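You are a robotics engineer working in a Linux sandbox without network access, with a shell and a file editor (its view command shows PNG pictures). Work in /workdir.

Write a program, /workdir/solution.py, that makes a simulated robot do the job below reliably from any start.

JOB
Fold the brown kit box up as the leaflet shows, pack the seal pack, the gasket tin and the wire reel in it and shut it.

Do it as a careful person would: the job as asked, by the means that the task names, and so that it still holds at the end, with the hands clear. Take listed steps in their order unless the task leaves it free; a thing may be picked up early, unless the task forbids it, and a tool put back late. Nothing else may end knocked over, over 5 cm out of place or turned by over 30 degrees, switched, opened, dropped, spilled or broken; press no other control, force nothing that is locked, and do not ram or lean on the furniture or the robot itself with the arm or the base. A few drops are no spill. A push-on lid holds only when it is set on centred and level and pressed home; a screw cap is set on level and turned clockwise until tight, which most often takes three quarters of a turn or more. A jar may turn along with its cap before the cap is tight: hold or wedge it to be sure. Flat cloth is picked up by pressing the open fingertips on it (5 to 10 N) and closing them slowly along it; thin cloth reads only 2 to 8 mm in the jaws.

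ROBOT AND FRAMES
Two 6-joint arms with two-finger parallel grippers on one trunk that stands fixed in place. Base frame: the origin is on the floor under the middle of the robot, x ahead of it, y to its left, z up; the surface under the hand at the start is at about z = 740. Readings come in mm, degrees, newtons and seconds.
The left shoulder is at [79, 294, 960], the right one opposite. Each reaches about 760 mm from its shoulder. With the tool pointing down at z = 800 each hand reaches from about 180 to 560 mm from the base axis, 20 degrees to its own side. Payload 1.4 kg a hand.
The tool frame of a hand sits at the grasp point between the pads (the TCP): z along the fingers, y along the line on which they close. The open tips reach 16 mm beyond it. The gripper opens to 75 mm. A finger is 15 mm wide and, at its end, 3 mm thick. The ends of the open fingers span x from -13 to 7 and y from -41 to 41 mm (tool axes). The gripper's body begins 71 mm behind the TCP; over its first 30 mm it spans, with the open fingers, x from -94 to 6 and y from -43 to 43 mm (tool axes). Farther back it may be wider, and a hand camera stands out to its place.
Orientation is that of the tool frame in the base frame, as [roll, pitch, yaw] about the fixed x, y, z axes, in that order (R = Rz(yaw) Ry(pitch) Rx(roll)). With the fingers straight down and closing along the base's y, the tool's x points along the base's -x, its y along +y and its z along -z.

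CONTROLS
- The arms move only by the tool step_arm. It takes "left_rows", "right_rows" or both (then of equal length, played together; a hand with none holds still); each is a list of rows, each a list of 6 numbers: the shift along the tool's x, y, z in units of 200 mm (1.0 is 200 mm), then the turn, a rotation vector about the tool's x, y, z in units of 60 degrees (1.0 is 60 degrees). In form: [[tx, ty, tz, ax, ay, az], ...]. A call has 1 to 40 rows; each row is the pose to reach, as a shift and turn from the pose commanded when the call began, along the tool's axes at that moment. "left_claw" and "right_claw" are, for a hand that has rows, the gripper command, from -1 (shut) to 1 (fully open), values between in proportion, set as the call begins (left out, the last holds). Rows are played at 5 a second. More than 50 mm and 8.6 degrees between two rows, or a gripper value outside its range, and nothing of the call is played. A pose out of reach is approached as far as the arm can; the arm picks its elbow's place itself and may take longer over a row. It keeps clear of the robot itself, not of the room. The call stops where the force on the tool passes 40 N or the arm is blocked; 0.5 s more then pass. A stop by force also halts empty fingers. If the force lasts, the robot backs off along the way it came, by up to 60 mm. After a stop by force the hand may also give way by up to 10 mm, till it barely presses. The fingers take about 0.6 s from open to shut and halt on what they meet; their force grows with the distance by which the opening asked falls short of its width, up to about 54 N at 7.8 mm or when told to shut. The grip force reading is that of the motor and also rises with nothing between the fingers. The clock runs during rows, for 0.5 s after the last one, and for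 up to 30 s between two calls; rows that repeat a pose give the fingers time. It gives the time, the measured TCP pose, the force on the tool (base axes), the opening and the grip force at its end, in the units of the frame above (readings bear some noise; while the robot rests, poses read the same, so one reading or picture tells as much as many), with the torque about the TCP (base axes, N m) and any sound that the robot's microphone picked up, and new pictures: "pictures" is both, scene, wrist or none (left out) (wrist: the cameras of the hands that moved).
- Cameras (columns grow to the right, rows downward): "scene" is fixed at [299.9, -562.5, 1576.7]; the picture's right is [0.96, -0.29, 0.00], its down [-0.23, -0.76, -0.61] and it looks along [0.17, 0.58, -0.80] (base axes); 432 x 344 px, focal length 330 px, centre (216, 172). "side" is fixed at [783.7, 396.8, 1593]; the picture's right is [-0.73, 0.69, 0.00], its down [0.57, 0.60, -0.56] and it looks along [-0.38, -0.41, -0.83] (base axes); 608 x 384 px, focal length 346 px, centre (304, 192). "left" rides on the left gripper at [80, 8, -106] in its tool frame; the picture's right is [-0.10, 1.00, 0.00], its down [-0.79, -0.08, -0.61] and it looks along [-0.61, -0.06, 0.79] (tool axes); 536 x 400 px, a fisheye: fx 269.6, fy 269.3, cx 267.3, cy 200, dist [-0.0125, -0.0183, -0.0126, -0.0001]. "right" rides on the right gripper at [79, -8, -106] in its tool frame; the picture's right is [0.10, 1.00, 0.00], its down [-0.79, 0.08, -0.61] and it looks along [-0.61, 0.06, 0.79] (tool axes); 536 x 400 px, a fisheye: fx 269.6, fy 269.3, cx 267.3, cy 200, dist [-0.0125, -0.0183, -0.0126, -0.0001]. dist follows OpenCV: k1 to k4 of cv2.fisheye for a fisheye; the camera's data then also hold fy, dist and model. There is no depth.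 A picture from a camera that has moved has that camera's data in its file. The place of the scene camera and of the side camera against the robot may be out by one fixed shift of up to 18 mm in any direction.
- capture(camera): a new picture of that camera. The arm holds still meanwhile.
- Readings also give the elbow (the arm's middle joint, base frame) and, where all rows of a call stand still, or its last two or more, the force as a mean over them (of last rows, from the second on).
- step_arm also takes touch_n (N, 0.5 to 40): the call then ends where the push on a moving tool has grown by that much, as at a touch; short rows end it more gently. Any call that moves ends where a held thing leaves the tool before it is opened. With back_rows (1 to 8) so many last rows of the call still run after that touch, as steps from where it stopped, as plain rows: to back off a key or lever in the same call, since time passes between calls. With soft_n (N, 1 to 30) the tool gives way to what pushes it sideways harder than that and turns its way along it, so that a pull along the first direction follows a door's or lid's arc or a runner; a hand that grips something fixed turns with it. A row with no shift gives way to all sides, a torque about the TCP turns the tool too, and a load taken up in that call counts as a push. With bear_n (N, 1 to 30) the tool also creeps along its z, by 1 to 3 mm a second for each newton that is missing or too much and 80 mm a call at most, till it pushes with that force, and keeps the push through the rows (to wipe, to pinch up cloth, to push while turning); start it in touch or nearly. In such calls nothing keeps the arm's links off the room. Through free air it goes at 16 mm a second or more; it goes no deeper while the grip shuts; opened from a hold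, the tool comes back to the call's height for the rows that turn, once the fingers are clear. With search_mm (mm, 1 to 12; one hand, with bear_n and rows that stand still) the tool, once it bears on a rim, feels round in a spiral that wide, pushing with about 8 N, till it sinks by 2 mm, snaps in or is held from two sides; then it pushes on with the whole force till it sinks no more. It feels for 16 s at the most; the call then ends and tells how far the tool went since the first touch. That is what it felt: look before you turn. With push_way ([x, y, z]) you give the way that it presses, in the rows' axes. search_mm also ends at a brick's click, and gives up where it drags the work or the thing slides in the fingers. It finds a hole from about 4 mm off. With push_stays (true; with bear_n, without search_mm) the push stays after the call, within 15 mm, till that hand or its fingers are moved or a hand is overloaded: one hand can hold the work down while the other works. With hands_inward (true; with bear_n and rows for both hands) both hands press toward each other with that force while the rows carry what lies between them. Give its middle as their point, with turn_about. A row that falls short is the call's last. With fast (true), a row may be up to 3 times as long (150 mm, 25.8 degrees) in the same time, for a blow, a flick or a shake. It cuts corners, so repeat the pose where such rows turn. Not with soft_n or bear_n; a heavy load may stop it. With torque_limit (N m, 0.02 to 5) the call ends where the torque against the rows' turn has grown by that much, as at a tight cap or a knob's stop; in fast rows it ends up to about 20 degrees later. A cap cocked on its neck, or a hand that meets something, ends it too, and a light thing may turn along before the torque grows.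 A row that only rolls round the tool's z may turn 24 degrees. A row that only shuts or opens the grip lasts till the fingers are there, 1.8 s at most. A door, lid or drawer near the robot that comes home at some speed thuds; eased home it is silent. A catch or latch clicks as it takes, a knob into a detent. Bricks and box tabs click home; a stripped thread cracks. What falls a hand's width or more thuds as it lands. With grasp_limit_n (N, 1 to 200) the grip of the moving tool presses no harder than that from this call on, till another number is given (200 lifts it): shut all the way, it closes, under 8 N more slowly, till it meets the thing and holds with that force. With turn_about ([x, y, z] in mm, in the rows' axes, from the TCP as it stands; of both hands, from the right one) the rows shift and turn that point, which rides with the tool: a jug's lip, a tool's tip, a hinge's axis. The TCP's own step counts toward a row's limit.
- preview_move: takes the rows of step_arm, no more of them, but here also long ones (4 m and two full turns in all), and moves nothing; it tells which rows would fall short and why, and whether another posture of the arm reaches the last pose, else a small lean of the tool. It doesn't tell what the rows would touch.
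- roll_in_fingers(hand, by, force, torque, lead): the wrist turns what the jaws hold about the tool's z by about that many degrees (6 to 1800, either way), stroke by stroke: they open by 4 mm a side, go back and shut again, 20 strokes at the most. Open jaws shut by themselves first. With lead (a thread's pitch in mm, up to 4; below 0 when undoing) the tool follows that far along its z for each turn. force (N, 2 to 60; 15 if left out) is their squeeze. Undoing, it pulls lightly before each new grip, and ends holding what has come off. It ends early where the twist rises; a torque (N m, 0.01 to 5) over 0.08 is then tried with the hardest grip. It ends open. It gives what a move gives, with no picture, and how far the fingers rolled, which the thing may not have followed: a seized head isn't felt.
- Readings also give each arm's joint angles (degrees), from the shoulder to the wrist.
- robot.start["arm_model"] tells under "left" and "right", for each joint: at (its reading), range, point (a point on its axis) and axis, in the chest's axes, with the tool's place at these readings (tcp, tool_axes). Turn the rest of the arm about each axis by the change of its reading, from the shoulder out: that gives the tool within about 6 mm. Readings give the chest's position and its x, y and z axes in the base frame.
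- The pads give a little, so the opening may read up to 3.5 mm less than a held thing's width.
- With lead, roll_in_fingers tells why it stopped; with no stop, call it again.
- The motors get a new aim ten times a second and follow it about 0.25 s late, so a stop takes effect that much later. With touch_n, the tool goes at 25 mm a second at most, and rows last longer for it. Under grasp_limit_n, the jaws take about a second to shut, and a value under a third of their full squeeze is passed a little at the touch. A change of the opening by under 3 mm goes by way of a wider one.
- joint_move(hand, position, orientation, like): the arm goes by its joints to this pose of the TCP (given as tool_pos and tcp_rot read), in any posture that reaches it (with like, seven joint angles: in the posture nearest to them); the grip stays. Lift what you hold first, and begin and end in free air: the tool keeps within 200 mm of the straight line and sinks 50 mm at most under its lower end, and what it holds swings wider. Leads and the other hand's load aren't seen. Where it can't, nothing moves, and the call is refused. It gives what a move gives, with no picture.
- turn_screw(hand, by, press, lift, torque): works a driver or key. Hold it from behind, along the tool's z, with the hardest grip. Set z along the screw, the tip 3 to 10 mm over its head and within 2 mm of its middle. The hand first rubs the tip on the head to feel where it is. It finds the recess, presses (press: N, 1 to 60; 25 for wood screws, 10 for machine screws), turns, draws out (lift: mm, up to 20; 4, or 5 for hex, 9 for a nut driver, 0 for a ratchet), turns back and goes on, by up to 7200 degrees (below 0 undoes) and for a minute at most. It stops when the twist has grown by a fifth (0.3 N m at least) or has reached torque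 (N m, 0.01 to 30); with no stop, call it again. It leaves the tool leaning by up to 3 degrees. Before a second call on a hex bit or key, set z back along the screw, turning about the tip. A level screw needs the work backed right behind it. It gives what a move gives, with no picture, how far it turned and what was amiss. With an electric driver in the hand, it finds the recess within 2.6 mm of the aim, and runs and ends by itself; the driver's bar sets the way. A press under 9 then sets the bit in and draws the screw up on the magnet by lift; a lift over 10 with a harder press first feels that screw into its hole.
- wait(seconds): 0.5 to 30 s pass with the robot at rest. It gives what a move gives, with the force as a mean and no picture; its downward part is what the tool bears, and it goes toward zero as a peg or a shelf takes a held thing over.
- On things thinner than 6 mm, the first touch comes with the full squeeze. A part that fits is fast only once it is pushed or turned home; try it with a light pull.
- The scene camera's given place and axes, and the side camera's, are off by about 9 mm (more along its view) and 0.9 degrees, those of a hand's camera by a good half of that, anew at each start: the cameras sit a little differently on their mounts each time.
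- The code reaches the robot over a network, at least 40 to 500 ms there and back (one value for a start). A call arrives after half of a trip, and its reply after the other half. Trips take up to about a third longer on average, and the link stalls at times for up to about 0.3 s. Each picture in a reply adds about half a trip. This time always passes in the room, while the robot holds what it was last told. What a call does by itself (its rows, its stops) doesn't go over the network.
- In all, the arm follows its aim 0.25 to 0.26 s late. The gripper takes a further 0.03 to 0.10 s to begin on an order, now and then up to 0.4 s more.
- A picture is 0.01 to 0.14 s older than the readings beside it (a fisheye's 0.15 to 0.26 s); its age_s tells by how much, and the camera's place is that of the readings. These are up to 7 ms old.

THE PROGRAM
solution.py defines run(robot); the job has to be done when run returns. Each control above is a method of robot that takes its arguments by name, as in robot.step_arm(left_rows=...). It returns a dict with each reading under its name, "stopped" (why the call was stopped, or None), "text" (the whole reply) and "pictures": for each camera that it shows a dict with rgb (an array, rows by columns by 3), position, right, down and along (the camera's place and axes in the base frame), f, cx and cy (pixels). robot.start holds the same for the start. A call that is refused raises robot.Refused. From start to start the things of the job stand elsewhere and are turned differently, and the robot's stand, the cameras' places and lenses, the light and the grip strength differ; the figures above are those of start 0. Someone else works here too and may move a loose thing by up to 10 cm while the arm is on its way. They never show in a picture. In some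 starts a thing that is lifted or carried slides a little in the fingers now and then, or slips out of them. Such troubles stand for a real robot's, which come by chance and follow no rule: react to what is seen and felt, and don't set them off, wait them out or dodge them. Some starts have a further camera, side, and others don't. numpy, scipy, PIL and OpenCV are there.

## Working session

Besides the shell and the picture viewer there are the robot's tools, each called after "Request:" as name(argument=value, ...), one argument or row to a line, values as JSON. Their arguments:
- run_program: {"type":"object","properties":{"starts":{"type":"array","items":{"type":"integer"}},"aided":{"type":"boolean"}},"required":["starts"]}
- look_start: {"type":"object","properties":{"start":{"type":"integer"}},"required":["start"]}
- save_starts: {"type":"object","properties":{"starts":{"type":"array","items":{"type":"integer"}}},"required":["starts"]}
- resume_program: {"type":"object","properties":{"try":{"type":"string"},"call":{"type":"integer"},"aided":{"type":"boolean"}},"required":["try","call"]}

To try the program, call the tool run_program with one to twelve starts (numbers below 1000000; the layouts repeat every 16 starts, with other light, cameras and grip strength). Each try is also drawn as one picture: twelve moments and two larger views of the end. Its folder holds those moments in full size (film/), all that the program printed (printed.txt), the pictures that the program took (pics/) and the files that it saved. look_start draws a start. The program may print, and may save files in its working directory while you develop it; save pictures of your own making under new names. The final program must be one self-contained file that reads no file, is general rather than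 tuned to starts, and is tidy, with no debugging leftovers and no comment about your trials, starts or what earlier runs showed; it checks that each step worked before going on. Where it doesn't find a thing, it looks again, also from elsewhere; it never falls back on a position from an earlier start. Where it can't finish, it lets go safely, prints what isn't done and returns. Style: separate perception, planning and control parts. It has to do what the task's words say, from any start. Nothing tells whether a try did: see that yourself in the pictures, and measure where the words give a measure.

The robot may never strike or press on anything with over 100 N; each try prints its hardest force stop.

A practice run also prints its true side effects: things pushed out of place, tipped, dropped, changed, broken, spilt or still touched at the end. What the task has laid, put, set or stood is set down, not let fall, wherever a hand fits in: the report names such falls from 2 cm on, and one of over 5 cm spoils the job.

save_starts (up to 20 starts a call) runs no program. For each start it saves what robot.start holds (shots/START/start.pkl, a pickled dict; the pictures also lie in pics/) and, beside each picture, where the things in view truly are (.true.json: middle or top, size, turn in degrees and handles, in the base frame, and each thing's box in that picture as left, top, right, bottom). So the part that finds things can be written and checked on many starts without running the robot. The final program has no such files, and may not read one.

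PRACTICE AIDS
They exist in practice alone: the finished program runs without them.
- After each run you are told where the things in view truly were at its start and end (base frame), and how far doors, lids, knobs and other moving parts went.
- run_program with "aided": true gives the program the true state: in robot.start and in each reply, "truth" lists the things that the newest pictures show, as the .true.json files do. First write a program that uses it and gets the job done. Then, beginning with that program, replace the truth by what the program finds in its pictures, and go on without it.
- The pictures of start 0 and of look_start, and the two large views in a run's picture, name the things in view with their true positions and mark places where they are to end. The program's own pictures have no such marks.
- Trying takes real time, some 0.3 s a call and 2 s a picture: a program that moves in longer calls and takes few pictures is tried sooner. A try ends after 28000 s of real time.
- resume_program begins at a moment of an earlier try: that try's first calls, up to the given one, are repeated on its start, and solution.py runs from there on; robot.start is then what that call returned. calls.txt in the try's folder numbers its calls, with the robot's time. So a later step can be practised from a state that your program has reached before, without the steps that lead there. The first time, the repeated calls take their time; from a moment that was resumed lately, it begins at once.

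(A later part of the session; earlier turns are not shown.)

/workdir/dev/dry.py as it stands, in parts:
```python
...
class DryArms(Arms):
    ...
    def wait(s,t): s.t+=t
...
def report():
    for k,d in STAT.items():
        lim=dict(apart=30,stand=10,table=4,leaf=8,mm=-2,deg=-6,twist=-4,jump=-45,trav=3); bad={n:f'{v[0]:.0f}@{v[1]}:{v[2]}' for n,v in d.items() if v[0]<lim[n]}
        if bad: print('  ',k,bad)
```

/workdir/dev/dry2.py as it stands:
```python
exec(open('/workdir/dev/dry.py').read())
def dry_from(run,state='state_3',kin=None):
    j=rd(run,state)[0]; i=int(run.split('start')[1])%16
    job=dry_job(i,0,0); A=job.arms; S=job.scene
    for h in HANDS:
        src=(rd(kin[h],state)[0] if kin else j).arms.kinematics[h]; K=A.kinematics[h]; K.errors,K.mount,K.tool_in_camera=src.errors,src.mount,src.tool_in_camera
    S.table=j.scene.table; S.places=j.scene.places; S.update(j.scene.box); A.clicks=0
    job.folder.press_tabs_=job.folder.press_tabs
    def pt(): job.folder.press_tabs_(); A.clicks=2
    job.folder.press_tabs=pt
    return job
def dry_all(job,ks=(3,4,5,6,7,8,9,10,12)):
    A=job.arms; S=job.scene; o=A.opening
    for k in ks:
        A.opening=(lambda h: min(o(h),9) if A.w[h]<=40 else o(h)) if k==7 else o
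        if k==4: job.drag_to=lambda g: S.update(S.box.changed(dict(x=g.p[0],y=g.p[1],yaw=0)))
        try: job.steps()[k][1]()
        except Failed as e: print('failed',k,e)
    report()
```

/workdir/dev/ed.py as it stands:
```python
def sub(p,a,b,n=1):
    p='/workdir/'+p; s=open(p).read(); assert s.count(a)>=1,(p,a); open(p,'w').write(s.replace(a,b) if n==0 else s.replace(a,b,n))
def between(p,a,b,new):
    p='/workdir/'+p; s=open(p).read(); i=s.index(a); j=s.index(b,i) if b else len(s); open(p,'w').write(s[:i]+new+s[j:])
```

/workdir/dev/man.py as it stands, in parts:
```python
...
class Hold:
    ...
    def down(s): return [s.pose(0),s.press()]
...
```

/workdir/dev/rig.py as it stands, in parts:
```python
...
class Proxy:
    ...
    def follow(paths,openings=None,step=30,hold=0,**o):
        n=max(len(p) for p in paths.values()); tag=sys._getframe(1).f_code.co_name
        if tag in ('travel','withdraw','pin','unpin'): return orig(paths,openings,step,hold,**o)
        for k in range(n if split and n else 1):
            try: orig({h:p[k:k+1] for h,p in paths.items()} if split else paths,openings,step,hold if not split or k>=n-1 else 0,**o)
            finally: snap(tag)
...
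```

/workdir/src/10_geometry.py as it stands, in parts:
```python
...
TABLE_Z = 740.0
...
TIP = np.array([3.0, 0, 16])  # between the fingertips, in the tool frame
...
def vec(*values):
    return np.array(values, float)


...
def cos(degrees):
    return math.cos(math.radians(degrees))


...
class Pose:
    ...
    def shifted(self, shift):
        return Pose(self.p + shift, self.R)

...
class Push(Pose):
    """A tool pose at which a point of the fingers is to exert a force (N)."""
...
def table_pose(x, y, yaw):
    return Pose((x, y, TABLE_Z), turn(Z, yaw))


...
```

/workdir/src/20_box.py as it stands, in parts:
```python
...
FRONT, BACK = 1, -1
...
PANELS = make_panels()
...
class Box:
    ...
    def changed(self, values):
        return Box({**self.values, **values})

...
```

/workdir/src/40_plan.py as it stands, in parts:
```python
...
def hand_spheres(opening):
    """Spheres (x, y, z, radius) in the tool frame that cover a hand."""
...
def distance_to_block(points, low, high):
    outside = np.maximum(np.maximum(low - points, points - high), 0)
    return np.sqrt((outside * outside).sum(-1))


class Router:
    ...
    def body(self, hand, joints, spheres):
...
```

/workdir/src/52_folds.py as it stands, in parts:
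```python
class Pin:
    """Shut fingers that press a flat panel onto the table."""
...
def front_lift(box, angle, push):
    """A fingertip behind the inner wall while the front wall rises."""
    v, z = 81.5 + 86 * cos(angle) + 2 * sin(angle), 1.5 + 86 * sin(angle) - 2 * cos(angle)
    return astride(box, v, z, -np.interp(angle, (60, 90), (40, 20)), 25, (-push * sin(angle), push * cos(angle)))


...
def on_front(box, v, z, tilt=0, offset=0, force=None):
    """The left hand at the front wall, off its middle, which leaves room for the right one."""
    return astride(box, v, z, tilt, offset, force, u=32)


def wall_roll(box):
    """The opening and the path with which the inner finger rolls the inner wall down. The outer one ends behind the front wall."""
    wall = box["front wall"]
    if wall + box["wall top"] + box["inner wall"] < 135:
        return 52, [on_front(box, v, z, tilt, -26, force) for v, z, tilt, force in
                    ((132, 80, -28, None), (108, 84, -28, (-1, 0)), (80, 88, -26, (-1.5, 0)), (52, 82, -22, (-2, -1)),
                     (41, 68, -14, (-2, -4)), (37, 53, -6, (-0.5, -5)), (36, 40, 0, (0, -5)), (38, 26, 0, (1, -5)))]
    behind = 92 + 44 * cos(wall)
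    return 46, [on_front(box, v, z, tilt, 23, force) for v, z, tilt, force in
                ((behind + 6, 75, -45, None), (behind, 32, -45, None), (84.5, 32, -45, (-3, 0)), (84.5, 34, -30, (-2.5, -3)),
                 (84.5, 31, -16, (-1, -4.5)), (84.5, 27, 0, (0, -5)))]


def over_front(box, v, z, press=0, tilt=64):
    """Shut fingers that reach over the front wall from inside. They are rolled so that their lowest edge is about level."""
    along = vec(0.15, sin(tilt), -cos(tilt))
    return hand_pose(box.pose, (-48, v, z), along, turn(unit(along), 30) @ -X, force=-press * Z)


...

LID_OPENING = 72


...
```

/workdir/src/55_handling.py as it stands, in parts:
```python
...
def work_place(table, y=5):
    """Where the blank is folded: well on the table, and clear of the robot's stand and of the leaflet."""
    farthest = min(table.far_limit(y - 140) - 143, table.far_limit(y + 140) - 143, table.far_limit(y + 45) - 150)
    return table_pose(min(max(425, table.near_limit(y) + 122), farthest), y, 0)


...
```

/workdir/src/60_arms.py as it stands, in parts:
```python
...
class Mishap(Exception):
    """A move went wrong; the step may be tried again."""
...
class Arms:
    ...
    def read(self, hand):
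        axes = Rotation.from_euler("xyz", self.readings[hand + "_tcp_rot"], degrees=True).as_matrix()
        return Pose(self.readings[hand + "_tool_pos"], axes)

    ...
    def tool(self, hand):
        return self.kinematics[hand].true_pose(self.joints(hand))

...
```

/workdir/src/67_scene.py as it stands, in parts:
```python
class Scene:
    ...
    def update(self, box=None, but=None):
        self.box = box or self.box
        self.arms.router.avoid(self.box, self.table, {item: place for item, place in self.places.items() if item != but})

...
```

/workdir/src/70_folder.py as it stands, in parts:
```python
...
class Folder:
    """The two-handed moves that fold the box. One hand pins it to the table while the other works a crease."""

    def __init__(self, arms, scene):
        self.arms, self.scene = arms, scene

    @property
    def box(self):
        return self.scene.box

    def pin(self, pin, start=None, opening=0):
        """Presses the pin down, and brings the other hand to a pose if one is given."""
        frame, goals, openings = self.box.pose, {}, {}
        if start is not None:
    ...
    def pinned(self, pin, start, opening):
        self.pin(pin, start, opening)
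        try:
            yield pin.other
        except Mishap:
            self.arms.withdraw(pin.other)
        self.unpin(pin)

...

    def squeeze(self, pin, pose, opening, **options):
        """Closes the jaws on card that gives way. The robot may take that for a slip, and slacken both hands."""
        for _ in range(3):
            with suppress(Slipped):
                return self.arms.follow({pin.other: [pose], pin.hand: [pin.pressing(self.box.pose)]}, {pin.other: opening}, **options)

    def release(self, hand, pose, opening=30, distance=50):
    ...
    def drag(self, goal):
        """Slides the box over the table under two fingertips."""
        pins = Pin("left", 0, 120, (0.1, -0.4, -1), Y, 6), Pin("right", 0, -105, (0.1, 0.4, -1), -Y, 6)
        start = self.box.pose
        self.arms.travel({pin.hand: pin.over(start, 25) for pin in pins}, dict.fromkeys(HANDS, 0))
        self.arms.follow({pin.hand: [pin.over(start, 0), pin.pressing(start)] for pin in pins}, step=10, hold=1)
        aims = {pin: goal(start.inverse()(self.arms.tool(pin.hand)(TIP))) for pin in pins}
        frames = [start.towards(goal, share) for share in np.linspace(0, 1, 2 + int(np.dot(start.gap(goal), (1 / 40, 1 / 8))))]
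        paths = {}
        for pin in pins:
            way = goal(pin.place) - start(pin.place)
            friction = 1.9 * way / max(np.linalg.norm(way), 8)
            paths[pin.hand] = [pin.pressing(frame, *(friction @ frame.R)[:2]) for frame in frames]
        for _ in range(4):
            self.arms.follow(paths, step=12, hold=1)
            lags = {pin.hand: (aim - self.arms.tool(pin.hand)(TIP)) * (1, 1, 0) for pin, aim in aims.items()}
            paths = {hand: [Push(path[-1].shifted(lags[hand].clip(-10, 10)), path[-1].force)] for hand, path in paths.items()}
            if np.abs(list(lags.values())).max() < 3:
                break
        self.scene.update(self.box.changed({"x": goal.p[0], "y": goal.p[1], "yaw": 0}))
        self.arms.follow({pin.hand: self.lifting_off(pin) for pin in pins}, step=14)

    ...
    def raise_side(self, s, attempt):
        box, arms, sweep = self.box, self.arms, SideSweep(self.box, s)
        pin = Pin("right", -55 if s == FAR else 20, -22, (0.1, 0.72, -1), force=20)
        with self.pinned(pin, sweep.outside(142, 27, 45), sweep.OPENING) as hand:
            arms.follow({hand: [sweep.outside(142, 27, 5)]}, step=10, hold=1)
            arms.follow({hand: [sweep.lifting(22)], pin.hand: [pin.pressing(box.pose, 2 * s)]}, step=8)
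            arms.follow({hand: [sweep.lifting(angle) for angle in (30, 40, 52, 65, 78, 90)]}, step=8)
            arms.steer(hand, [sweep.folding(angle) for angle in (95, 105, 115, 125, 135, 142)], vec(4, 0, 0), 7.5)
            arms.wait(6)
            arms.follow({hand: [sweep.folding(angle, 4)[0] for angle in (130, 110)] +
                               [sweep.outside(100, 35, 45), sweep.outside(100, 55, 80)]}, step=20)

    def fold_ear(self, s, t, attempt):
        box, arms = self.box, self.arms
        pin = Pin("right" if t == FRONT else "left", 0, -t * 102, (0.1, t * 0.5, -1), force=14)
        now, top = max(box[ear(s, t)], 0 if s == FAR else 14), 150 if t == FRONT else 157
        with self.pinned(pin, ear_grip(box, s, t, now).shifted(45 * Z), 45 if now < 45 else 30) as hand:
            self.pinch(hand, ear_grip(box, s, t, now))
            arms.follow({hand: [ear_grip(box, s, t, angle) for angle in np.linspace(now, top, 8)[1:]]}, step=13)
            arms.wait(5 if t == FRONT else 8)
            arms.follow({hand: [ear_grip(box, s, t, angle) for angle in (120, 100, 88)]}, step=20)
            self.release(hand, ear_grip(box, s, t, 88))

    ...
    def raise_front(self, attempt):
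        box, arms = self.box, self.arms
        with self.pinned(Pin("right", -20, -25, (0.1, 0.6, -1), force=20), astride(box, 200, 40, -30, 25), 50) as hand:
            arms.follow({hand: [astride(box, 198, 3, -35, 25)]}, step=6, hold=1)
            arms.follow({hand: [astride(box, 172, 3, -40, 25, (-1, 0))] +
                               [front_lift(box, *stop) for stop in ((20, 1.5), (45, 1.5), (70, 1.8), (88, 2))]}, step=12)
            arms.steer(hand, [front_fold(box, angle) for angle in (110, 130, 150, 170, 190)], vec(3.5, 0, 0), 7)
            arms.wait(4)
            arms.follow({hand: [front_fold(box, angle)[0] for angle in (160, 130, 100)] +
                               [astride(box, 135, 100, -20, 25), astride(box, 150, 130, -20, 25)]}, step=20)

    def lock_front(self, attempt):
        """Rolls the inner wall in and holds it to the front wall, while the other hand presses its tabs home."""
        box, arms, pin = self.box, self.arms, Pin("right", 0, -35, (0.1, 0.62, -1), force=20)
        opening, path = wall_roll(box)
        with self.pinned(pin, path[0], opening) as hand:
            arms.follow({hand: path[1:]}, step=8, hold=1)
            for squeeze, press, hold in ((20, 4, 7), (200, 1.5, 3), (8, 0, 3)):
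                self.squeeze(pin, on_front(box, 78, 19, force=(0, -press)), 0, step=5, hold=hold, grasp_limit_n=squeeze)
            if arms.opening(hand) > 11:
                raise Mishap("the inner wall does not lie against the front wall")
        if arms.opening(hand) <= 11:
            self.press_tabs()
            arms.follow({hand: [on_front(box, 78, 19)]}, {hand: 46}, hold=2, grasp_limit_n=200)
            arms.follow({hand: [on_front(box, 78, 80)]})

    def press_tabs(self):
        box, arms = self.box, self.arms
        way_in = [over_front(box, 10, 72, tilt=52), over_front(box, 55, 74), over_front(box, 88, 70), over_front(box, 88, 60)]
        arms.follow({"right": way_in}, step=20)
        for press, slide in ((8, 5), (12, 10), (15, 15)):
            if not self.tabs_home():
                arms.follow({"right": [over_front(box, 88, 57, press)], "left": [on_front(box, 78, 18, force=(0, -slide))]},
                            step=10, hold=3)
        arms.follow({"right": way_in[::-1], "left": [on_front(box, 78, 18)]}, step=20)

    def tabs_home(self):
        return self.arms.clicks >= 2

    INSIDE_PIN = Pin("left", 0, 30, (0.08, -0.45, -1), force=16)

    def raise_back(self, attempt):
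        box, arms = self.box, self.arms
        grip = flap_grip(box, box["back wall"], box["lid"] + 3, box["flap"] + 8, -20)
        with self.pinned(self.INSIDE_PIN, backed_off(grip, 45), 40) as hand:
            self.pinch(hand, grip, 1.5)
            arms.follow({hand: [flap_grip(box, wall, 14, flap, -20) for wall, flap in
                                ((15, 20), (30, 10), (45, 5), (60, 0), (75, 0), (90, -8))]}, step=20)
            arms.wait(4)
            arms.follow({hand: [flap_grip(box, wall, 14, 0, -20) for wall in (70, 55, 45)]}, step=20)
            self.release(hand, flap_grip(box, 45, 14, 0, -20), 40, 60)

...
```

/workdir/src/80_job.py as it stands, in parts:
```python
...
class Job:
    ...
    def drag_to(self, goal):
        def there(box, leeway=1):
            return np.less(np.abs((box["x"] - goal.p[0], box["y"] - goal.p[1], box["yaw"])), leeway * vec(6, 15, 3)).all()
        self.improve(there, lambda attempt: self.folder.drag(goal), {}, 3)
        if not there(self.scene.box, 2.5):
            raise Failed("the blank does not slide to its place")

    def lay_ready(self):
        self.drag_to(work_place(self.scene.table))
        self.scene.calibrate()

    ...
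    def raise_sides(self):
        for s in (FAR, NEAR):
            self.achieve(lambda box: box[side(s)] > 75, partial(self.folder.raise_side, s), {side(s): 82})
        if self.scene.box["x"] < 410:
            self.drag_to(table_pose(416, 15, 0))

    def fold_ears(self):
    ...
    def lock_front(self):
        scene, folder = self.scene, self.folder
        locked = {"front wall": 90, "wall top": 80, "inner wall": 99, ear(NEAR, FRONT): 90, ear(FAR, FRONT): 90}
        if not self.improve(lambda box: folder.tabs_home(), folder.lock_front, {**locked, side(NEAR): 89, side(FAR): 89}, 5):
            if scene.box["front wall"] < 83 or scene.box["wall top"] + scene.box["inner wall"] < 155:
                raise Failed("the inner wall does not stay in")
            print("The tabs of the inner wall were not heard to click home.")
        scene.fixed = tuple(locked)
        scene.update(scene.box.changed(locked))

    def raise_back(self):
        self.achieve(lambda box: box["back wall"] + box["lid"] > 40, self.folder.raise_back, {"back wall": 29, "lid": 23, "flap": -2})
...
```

```bash
cd /workdir; cat > /tmp/p.py <<'E'
exec(open('/workdir/dev/ed.py').read())
between('src/52_folds.py','def wall_roll(box):','def over_front','''def wall_roll(box):
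    """Openings and paths with which the inner finger rolls the inner wall down. The outer one ends behind the front wall.

    An inner wall that is well creased would slip from under the finger, so the outer one first stands the front wall up.
    """
    def stroke(opening, finger, *stops):
        return opening, [on_front(box, v, z, tilt, finger * opening / 2, force) for v, z, tilt, force in stops]

    if box["wall top"] + box["inner wall"] < 54:
        return [stroke(52, BACK, (132, 80, -28, None), (108, 84, -28, (-1, 0)), (80, 88, -26, (-1.5, 0)), (52, 82, -22, (-2, -1)),
                       (41, 68, -14, (-2, -4)), (37, 53, -6, (-0.5, -5)), (36, 40, 0, (0, -5)), (38, 26, 0, (1, -5)))]
    behind = 92 + 44 * cos(box["front wall"])
    return [stroke(75, FRONT, (behind + 6, 75, -55, None), (behind, 30, -55, None), (87, 30, -55, (-2.5, 0))),
            stroke(46, FRONT, (84.5, 32, -55, (-3, 0)), (84.5, 32, -45, (-3, 0)), (84.5, 34, -30, (-2.5, -3)),
                   (84.5, 31, -16, (-1, -4.5)), (84.5, 27, 0, (0, -5)))]


''')
sub('src/70_folder.py','''    def squeeze(self, pin, pose, opening, **options):
        """Closes the jaws on card that gives way. The robot may take that for a slip, and slacken both hands."""
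        for _ in range(3):
            with suppress(Slipped):
                return self.arms.follow({pin.other: [pose], pin.hand: [pin.pressing(self.box.pose)]}, {pin.other: opening}, **options)
''','''    def squeeze(self, left, right, force, hold):
        """Shuts the left jaws on card that gives way. The robot may take that for a slip, and slacken both hands."""
        for _ in range(3):
            with suppress(Slipped):
                return self.arms.follow({"left": [left], "right": [right]}, {"left": 0}, 5, hold, grasp_limit_n=force)
''')
sub('src/70_folder.py','''        pins = Pin("left", 0, 120, (0.1, -0.4, -1), Y, 6), Pin("right", 0, -105, (0.1, 0.4, -1), -Y, 6)
''','''        place, camera_side = (120, Y) if self.box["front wall"] < 20 else (30, -X)
        pins = Pin("left", 0, place, (0.1, -0.4, -1), camera_side, 6), Pin("right", 0, -105, (0.1, 0.4, -1), -Y, 6)
''')
sub('src/70_folder.py','(95, 105, 115, 125, 135, 142)], vec(4, 0, 0), 7.5)\n            arms.wait(6)','(95, 105, 115, 125, 135, 142, 148)], vec(4, 0, 0), 8)\n            arms.wait(SIDE_WAIT)')
sub('src/70_folder.py','150 if t == FRONT else 157','EAR_TOP if t == FRONT else 157')
sub('src/70_folder.py','''        with self.pinned(Pin("right", -20, -25, (0.1, 0.6, -1), force=20), astride''','''        with self.pinned(self.RIGHT_PIN, astride''')
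sub('src/70_folder.py','''    INSIDE_PIN = Pin("left", 0, 30, (0.08, -0.45, -1), force=16)

''','')
sub('src/70_folder.py','self.INSIDE_PIN','self.LEFT_PIN',0)
sub('src/70_folder.py','''works a crease."""

''','''works a crease."""

    LEFT_PIN, RIGHT_PIN = Pin("left", 0, 30, (0.08, -0.45, -1), force=16), Pin("right", -15, -27, (0.13, 0.43, -1), force=20)

''')
between('src/70_folder.py','    def lock_front(self, attempt):','    def tabs_home','''    def lock_front(self, attempt):
        """Rolls the inner wall in and holds it to the front wall, while the other hand presses its tabs home."""
        box, arms, strokes, clamped = self.box, self.arms, wall_roll(self.box), False
        opening, path = strokes[0]
        with self.pinned(self.RIGHT_PIN, path[0], opening) as hand:
            for opening, path in strokes:
                arms.follow({hand: path}, {hand: opening}, step=8, hold=1)
            self.free_ears(path[-1])
            self.clamp_front()
            clamped = True
        if clamped:
            self.press_tabs()
            arms.follow({hand: [on_front(box, 78, 17)]}, {hand: 70}, hold=2, grasp_limit_n=200)
            arms.follow({hand: [on_front(box, 78, 80)]})

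    def free_ears(self, goal):
        """While the inner wall rests on an ear, the left hand pumps it up and down, which lets the ear slide out."""
        for _ in range(4):
            here = self.arms.tool("left")
            if here(TIP)[2] < TABLE_Z + 35:
                return
            self.arms.follow({"left": [Push(here.shifted(7 * Z), -2.5 * Z), Push(here.shifted(-4 * Z), -5 * Z)] * 4}, step=6)
            self.arms.follow({"left": [goal]}, step=8, hold=2)
        raise Mishap("an ear holds the inner wall up")

    def clamp_front(self):
        """Squeezes the inner wall against the front wall, taking a new hold if it sticks."""
        box, arms, pin = self.box, self.arms, self.RIGHT_PIN.pressing(self.box.pose)
        for _ in range(3):
            self.squeeze(on_front(box, 78, 17, force=(0, -4)), pin, 20, 7)
            self.squeeze(on_front(box, 78, 17, force=(0, -1.5)), pin, 200, 3)
            if arms.opening("left") <= 11:
                return self.squeeze(on_front(box, 78, 17), pin, 8, 3)
            arms.follow({"left": [on_front(box, 78, 15, force=(0, -2))]}, {"left": arms.opening("left") + 12}, hold=3)
        raise Mishap("the inner wall does not lie against the front wall")

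    def press_tabs(self):
        """Presses on the wall top. Tabs that sit beside their slots are let back, and then slid across under the press."""
        box, arms = self.box, self.arms
        way_in = [over_front(box, 10, 72, tilt=52), over_front(box, 55, 74), over_front(box, 88, 70), over_front(box, 88, 60)]
        grip = partial(on_front, box, 78, 16)
        arms.follow({"right": way_in}, step=20)
        for press, slide in ((8, 5), (12, 10), (15, 15)) + ((7, 0), (12, 10), (15, 15)) * 2:
            if self.tabs_home():
                break
            pressing = over_front(box, 88, 57, press)
            if slide:
                arms.follow({"right": [pressing], "left": [grip(force=(0, -slide))]}, step=10, hold=3)
            else:
                arms.follow({"right": way_in[-1:], "left": [grip()]}, step=10, hold=1)
                arms.follow({"left": [grip()]}, {"left": 14}, hold=3, grasp_limit_n=200)
                arms.follow({"right": [pressing]}, step=10, hold=1)
                self.squeeze(grip(), pressing, 14, 8)
        arms.follow({"right": way_in[::-1], "left": [grip()]}, step=20)

''')
sub('src/80_job.py','''    def lay_ready(self):''','''    def recentre(self):
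        """Drags the box back if it has strayed from where both hands can work on it."""
        box, x = self.scene.box, max(work_place(self.scene.table).p[0], 418)
        if not 409 < box["x"] < x + 30 or abs(box["y"] - 15) > 45 or abs(box["yaw"]) > 7:
            self.drag_to(table_pose(x, 15, 0))

    def lay_ready(self):''')
sub('src/80_job.py','''        if self.scene.box["x"] < 410:
            self.drag_to(table_pose(416, 15, 0))
''','''        self.recentre()
''')
sub('src/80_job.py','''        scene.update(scene.box.changed(locked))
''','''        scene.update(scene.box.changed(locked))
        self.recentre()
''')
sub('src/52_folds.py','LID_OPENING = 72','LID_OPENING = 72\nSIDE_WAIT, EAR_TOP = 6, 150')
E
python3 /tmp/p.py; cat > /tmp/t2.py <<'E'
exec(open('/workdir/dev/dry2.py').read())
_pin=Folder.pin
def pin(s,p,*a,**k):
    _pin(s,p,*a,**k); A=s.arms; c,r=A.router.body(p.hand,A.q[p.hand],hand_spheres(0)); keep=c[:,2]-r>740+14
    d=[(round((distance_to_block(f(c[keep]),lo,hi)-r[keep]).min()),n) for (f,lo,hi),n in zip(A.router.blocks,PANELS)]
    if min(d)[0]<8: print('pin',p.hand,p.place,min(d),[x.function for x in _i.stack(0)][1:5])
Folder.pin=pin
for run in ('068_start4','068_start24','068_start27'):
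    print(run); job=dry_from(run); dry_all(job)
    job=dry_from(run,'state_7'); job.scene.update(job.scene.box.changed({'wall top':54,'inner wall':12})); print(' retry'); dry_all(job,(7,))
    job=dry_from(run,'state_8'); print(' drag'); job.folder.drag(table_pose(430,15,0)); report()
E
python3 /tmp/t2.py
```

```text
068_start4
pin right [ 20. -22.   3.] (5, 'far side') ['pinned', '__enter__', 'raise_side', 'attempt']
pin left [ 0. 30.  3.] (3, 'inner wall') ['pinned', '__enter__', 'raise_back', 'attempt']
pin left [ 0. 30.  3.] (3, 'inner wall') ['pinned', '__enter__', 'fold_wing', 'attempt']
pin left [ 0. 30.  3.] (3, 'inner wall') ['pinned', '__enter__', 'fold_wing', 'attempt']
pin left [ 0. 30.  3.] (3, 'inner wall') ['pinned', '__enter__', 'fold_wing', 'attempt']
pin left [ 0. 30.  3.] (3, 'inner wall') ['pinned', '__enter__', 'fold_flap', 'attempt']
  MISHAP ('the flap does not go in',) ['tuck_flap:319', 'shut:274', 'attempt:24', 'improve:33']
   ? {'apart': '30@0:t1/13', 'trav': '-5@0:t0/13'}
   crease_sides {'deg': '-13@111:5'}
   raise_side {'apart': '26@130:0'}
   raise_front {'apart': '23@162:0'}
   lock_front {'apart': '30@178:1', 'jump': '-46@178:0'}
   raise_back {'deg': '-10@230:5'}
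   fold_wing {'deg': '-24@243:goal', 'twist': '-17@244:0'}
   shut {'trav': '-2@266:t15/17'}
 retry
   lock_front {'apart': '30@178:1', 'jump': '-48@178:0'}
 drag
068_start24
pin right [ 20. -22.   3.] (5, 'far side') ['pinned', '__enter__', 'raise_side', 'attempt']
pin left [ 0. 30.  3.] (3, 'inner wall') ['pinned', '__enter__', 'raise_back', 'attempt']
pin left [ 0. 30.  3.] (3, 'inner wall') ['pinned', '__enter__', 'fold_wing', 'attempt']
pin left [ 0. 30.  3.] (3, 'inner wall') ['pinned', '__enter__', 'fold_wing', 'attempt']
pin left [ 0. 30.  3.] (3, 'inner wall') ['pinned', '__enter__', 'fold_wing', 'attempt']
pin left [ 0. 30.  3.] (3, 'inner wall') ['pinned', '__enter__', 'fold_flap', 'attempt']
  MISHAP ('the flap does not go in',) ['tuck_flap:319', 'shut:274', 'attempt:24', 'improve:33']
   ? {'trav': '-5@0:t0/13'}
   crease_sides {'deg': '-12@111:5'}
   raise_side {'apart': '26@130:0'}
   raise_front {'apart': '23@162:0'}
   lock_front {'apart': '30@178:1'}
   raise_back {'deg': '-8@230:5'}
   fold_wing {'deg': '-26@243:goal', 'stand': '7@244:0', 'twist': '-16@244:0'}
   shut {'trav': '-3@266:t16/18'}
 retry
   lock_front {'apart': '30@178:1', 'jump': '-45@178:0'}
 drag
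068_start27
pin right [ 20. -22.   3.] (5, 'far side') ['pinned', '__enter__', 'raise_side', 'attempt']
pin left [ 0. 30.  3.] (3, 'inner wall') ['pinned', '__enter__', 'raise_back', 'attempt']
pin left [ 0. 30.  3.] (3, 'inner wall') ['pinned', '__enter__', 'fold_wing', 'attempt']
pin left [ 0. 30.  3.] (3, 'inner wall') ['pinned', '__enter__', 'fold_wing', 'attempt']
pin left [ 0. 30.  3.] (3, 'inner wall') ['pinned', '__enter__', 'fold_wing', 'attempt']
pin left [ 0. 30.  3.] (3, 'inner wall') ['pinned', '__enter__', 'fold_flap', 'attempt']
  MISHAP ('the flap does not go in',) ['tuck_flap:319', 'shut:274', 'attempt:24', 'improve:33']
   ? {'apart': '29@0:t3/12', 'trav': '-5@0:t0/13'}
   raise_side {'apart': '26@130:0', 'stand': '3@127:0'}
   raise_front {'apart': '23@162:0'}
   lock_front {'apart': '30@178:1'}
   fold_wing {'deg': '-27@243:goal', 'leaf': '1@244:0', 'twist': '-17@244:0'}
   shut {'leaf': '-1@269:1', 'trav': '-3@266:t16/18'}
 retry
   lock_front {'apart': '30@178:1', 'jump': '-45@178:0'}
 drag
```

```bash
cd /workdir; ls; wc -l src/*; cat dev/e_full.py; cat dev/rig.py
```

```text
dev
old
pics
runs
shots
solution.py
src
start0
v
   225 src/10_geometry.py
   132 src/20_box.py
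   168 src/30_camera.py
   202 src/33_fit.py
    44 src/36_calibrate.py
   152 src/38_items.py
   132 src/40_plan.py
    55 src/50_views.py
   177 src/52_folds.py
    90 src/55_handling.py
   146 src/60_arms.py
    57 src/65_eyes.py
    76 src/67_scene.py
   323 src/70_folder.py
    68 src/75_packer.py
   153 src/80_job.py
  2200 total
def run(robot):
    traced('lock_front',['front wall','wall top','inner wall','near front ear','near side'],times=2)
    traced('shut',['back wall','lid','flap','near wing','far wing'],times=2)
    dev_run(robot)


import pickle, time, base64, io, sys, zlib
np.set_printoptions(precision=1, suppress=True, linewidth=170)
TN={'right side':'near side','left side':'far side','right front ear':'near front ear','left front ear':'far front ear','right back ear':'near back ear','left back ear':'far back ear','front wall':'front wall','wall top':'wall top','inner wall':'inner wall','back wall':'back wall','lid':'lid','lid flap':'flap','right lid wing':'near wing','left lid wing':'far wing'}
AB=dict(zip(TN.values(),'nS fS nFE fFE nBE fBE FW WT IW BW LID FL nW fW'.split()))
def say(*a,**k):
    if DEV[0]:
        with open('dev.txt','a') as f: print(*a,file=f,**k)
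    else: print(*a,**k)
DEV=[False]
class _P(pickle.Pickler):
    def persistent_id(s,o):
        if isinstance(o,Proxy): return 'ROBOT'
        return o.__name__ if isinstance(o,(type,type(vec))) and globals().get(o.__name__) is o and o.__module__==Pose.__module__ else None
class _U(pickle.Unpickler):
    def persistent_load(s,p): return s.robot if p=='ROBOT' else globals()[p]
def dumps(o): b=io.BytesIO(); _P(b).dump(o); return b.getvalue()
def loads(b,robot=None): u=_U(io.BytesIO(b)); u.robot=robot; return u.load()
Item.__module__=Shot.__module__=Sighting.__module__=Pose.__module__
class Proxy:
    """counts calls, keeps truth, prints odd reply lines"""
    def __init__(s,robot,calls=0): s.robot=robot; s.start=robot.start; s.Refused=robot.Refused; s.calls=calls; s.truth={}; s.clock=0; s.note(robot.start)
    def note(s,rep):
        s.clock=rep.get('clock',s.clock)
        for t in rep.get('truth') or []: s.truth[t['name']]=dict(t,call=s.calls)
    def __getattr__(s,control):
        def call(**kw):
            rep=getattr(s.robot,control)(**kw); s.calls+=1; s.note(rep)
            if control!='capture':
                extra=[l[:110] for l in rep['text'].split('\n') if not l.startswith(('left_','right_','chest','clock','left joints','right joints','stops so far','hardest press'))]
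                if extra: say('  #',s.calls,extra)
            return rep
        return call
    def box(s,since=0):
        b=s.truth.get('brown kit box')
        if not b: return {}
        v=dict(x=b['centre'][0],y=b['centre'][1],yaw=b['yaw']%360-180)
        v.update({n:s.truth['brown kit box '+k]['now'] for k,n in TN.items() if s.truth.get('brown kit box '+k,{'call':-1})['call']>=since})
        return v
LOG=[]
_shoot=Eyes.shoot
def shoot(s,hand):
    shot=_shoot(s,hand); r=s.arms.robot
    LOG.append(dict(call=r.calls,shot=shot,truth=dict(r.truth),box=r.box(),pose=s.arms.kinematics[hand].camera_pose(shot.posture),white=s.white[hand],tint=s.card_tint[hand],tool=s.arms.tool(hand))); return shot
Eyes.shoot=shoot
_cal=calibrate
def calibrate(k,g):
    r=_cal(k,g); say('calib',[len(x) for x in g],'misfit %.2f'%r[2]); return r
def dump(): open('log.pkl','wb').write(dumps(LOG))
def xyy(b): return vec(b['x'],b['y'],b['yaw'])

INS=[]; FITS=[]
_ins=Scene.inspect; _fit=Fit.__init__
def fit_init(s,*a,**k): _fit(s,*a,**k); FITS.append(s)
Fit.__init__=fit_init
def inspect(s,expected=None,done=None):
    r=s.arms.robot; n=len(LOG); before=s.box; c=r.calls; FITS.clear()
    try: _ins(s,expected,done)
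    finally:
        T=r.box(c); q=[f.quality for f in FITS if f.box is s.box]
        INS.append(dict(shots=list(range(n,len(LOG))),before=before,expected=expected or {},fixed=s.fixed,box=s.box,truth=r.box()))
        show=[k for k in Box.NAMES[3:] if k in (expected or {}) or k in T and abs(T[k]-s.box[k])>3.5]
        say(f'[{r.calls}] t{r.clock:.0f} n{len(LOG)-n} q%.2f'%(q[0] if q else -max(f.quality for f in FITS)),'at %.0f,%.0f,%.1f'%tuple(xyy(s.box)),
            'err %.1f,%.1f,%.1f'%tuple(xyy(s.box)-xyy(r.box())) if T else '',' '.join(f"{AB[k]}={s.box[k]:.0f}/{T.get(k,np.nan):.0f}" for k in show))
Scene.inspect=inspect
_loc=Scene.locate
def locate(s,item):
    n=len(LOG); c=_loc(s,item); t=s.arms.robot.truth.get(item.name)
    say(f'[{s.arms.robot.calls}] n{len(LOG)-n}',item.name,s.places[item].p[:2],'true',t and vec(*t['centre'])); return c
Scene.locate=locate
_mi=Mishap.__init__
def mi(s,*a):
    _mi(s,*a); f=sys._getframe(1); ch=[]
    while f and len(ch)<4: ch.append(f'{f.f_code.co_name}:{f.f_lineno}'); f=f.f_back
    say('  MISHAP',a,ch)
Mishap.__init__=mi
def dump(): open('log.pkl','wb').write(dumps(LOG)); open('ins.pkl','wb').write(dumps(INS))
def dev_run(robot,last=99,hook=None):
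    import traceback
    DEV[0]=True; r=Proxy(robot); k=0; t0=time.time()
    if 'STATE' in globals():
        job,k,r.calls,r.truth=loads(STATE,r)
        for o,d in DEFAULTS(job):
            for n,v in d.items(): vars(o).setdefault(n,v)
    else: job=Job(r)
    try:
        JOB[:]=job,k
        if hook: hook(job)
        for k,(name,step) in list(enumerate(job.steps()))[k:last+1]:
            JOB[:]=job,k; save(f'state_{k}'); say(f'== {k} {name} call {r.calls} real {time.time()-t0:.0f}'); step()
        else: k+=1; JOB[:]=job,k; save(f'state_{k}')
    except Exception as e:
        say(traceback.format_exc()[-900:] if not isinstance(e,Failed) else ('FAILED',e))
    say(f'== end {k} call {r.calls} clock {r.clock:.0f} real {time.time()-t0:.0f}'); print('reached',k); dump()
_anchor=Arms.anchor
def anchor(s,h):
    g=s.read(h).gap(s.commanded[h]); _anchor(s,h); say('  anchor',h,vec(*g),vec(*s.read(h).gap(s.commanded[h])),h in s.adrift)
Arms.anchor=anchor
_travel=Arms.travel
def travel(s,goals,*a,**k):
    _travel(s,goals,*a,**k)
    for h in goals:
        g=s.read(h).gap(s.commanded[h])
        if g[0]>8 or g[1]>4: say('  GAP',s.robot.calls,h,vec(*g))
Arms.travel=travel
TR=[]; DIGITS=[0]
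def trace(job,names,cam='scene',split=False):
    A=job.arms; r=A.robot; orig=A.follow; first=[]
    def snap(tag):
        c=r.calls; pic=r.capture(camera=cam)['pictures'][cam]['rgb']; T=r.box(c+1); TR.append(pic); B=job.scene.box.pose.inverse()
        if not first: first.append(xyy(r.box()))
        say(f'  T{len(TR)-1} [{c}] {tag}',' '.join(f"{AB[n]}{T[n]:.{DIGITS[0]}f}" for n in names if n in T),"d",xyy(r.box())-first[0],'z%.0f'%(r.truth['brown kit box']['centre'][2]-741),
            *([JOB[0].folder.on_lid()[1:].round()] if "lid" in names else []),*[f"{h[0].upper()} {B(A.tool(h)(TIP)).round()} w{A.opening(h):.0f} F{np.round(A.readings[h+'_contact_force'])}" for h in HANDS if B(A.tool(h)(TIP))[2]<160])
        open('trace.pkl','wb').write(dumps(TR))
    def follow(paths,openings=None,step=30,hold=0,**o):
        n=max(len(p) for p in paths.values()); tag=sys._getframe(1).f_code.co_name
        if tag in ('travel','withdraw','pin','unpin'): return orig(paths,openings,step,hold,**o)
        for k in range(n if split and n else 1):
            try: orig({h:p[k:k+1] for h,p in paths.items()} if split else paths,openings,step,hold if not split or k>=n-1 else 0,**o)
            finally: snap(tag)
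    A.follow=follow
_ins2=Scene.inspect
def inspect2(s,*a,**k):
    _ins2(s,*a,**k)
    if JOB: save(f'at_{s.arms.robot.calls}')
def save(name):
    A=JOB[0].arms; r=A.robot; f=vars(A).pop('follow',None); open(name+'.pkl','wb').write(dumps((*JOB,r.calls,r.truth)))
    if f: A.follow=f
Scene.inspect=inspect2; JOB=[]
def DEFAULTS(job): return []
def traced(method,names,cam='scene',split=False,times=1):
    f=getattr(Folder,method); n=[0]
    def g(s,*a):
        n[0]+=1
        if n[0]<=times: trace(JOB[0],names,cam,split)
        try: return f(s,*a)
        finally: vars(s.arms).pop('follow',None)
    setattr(Folder,method,g)
```

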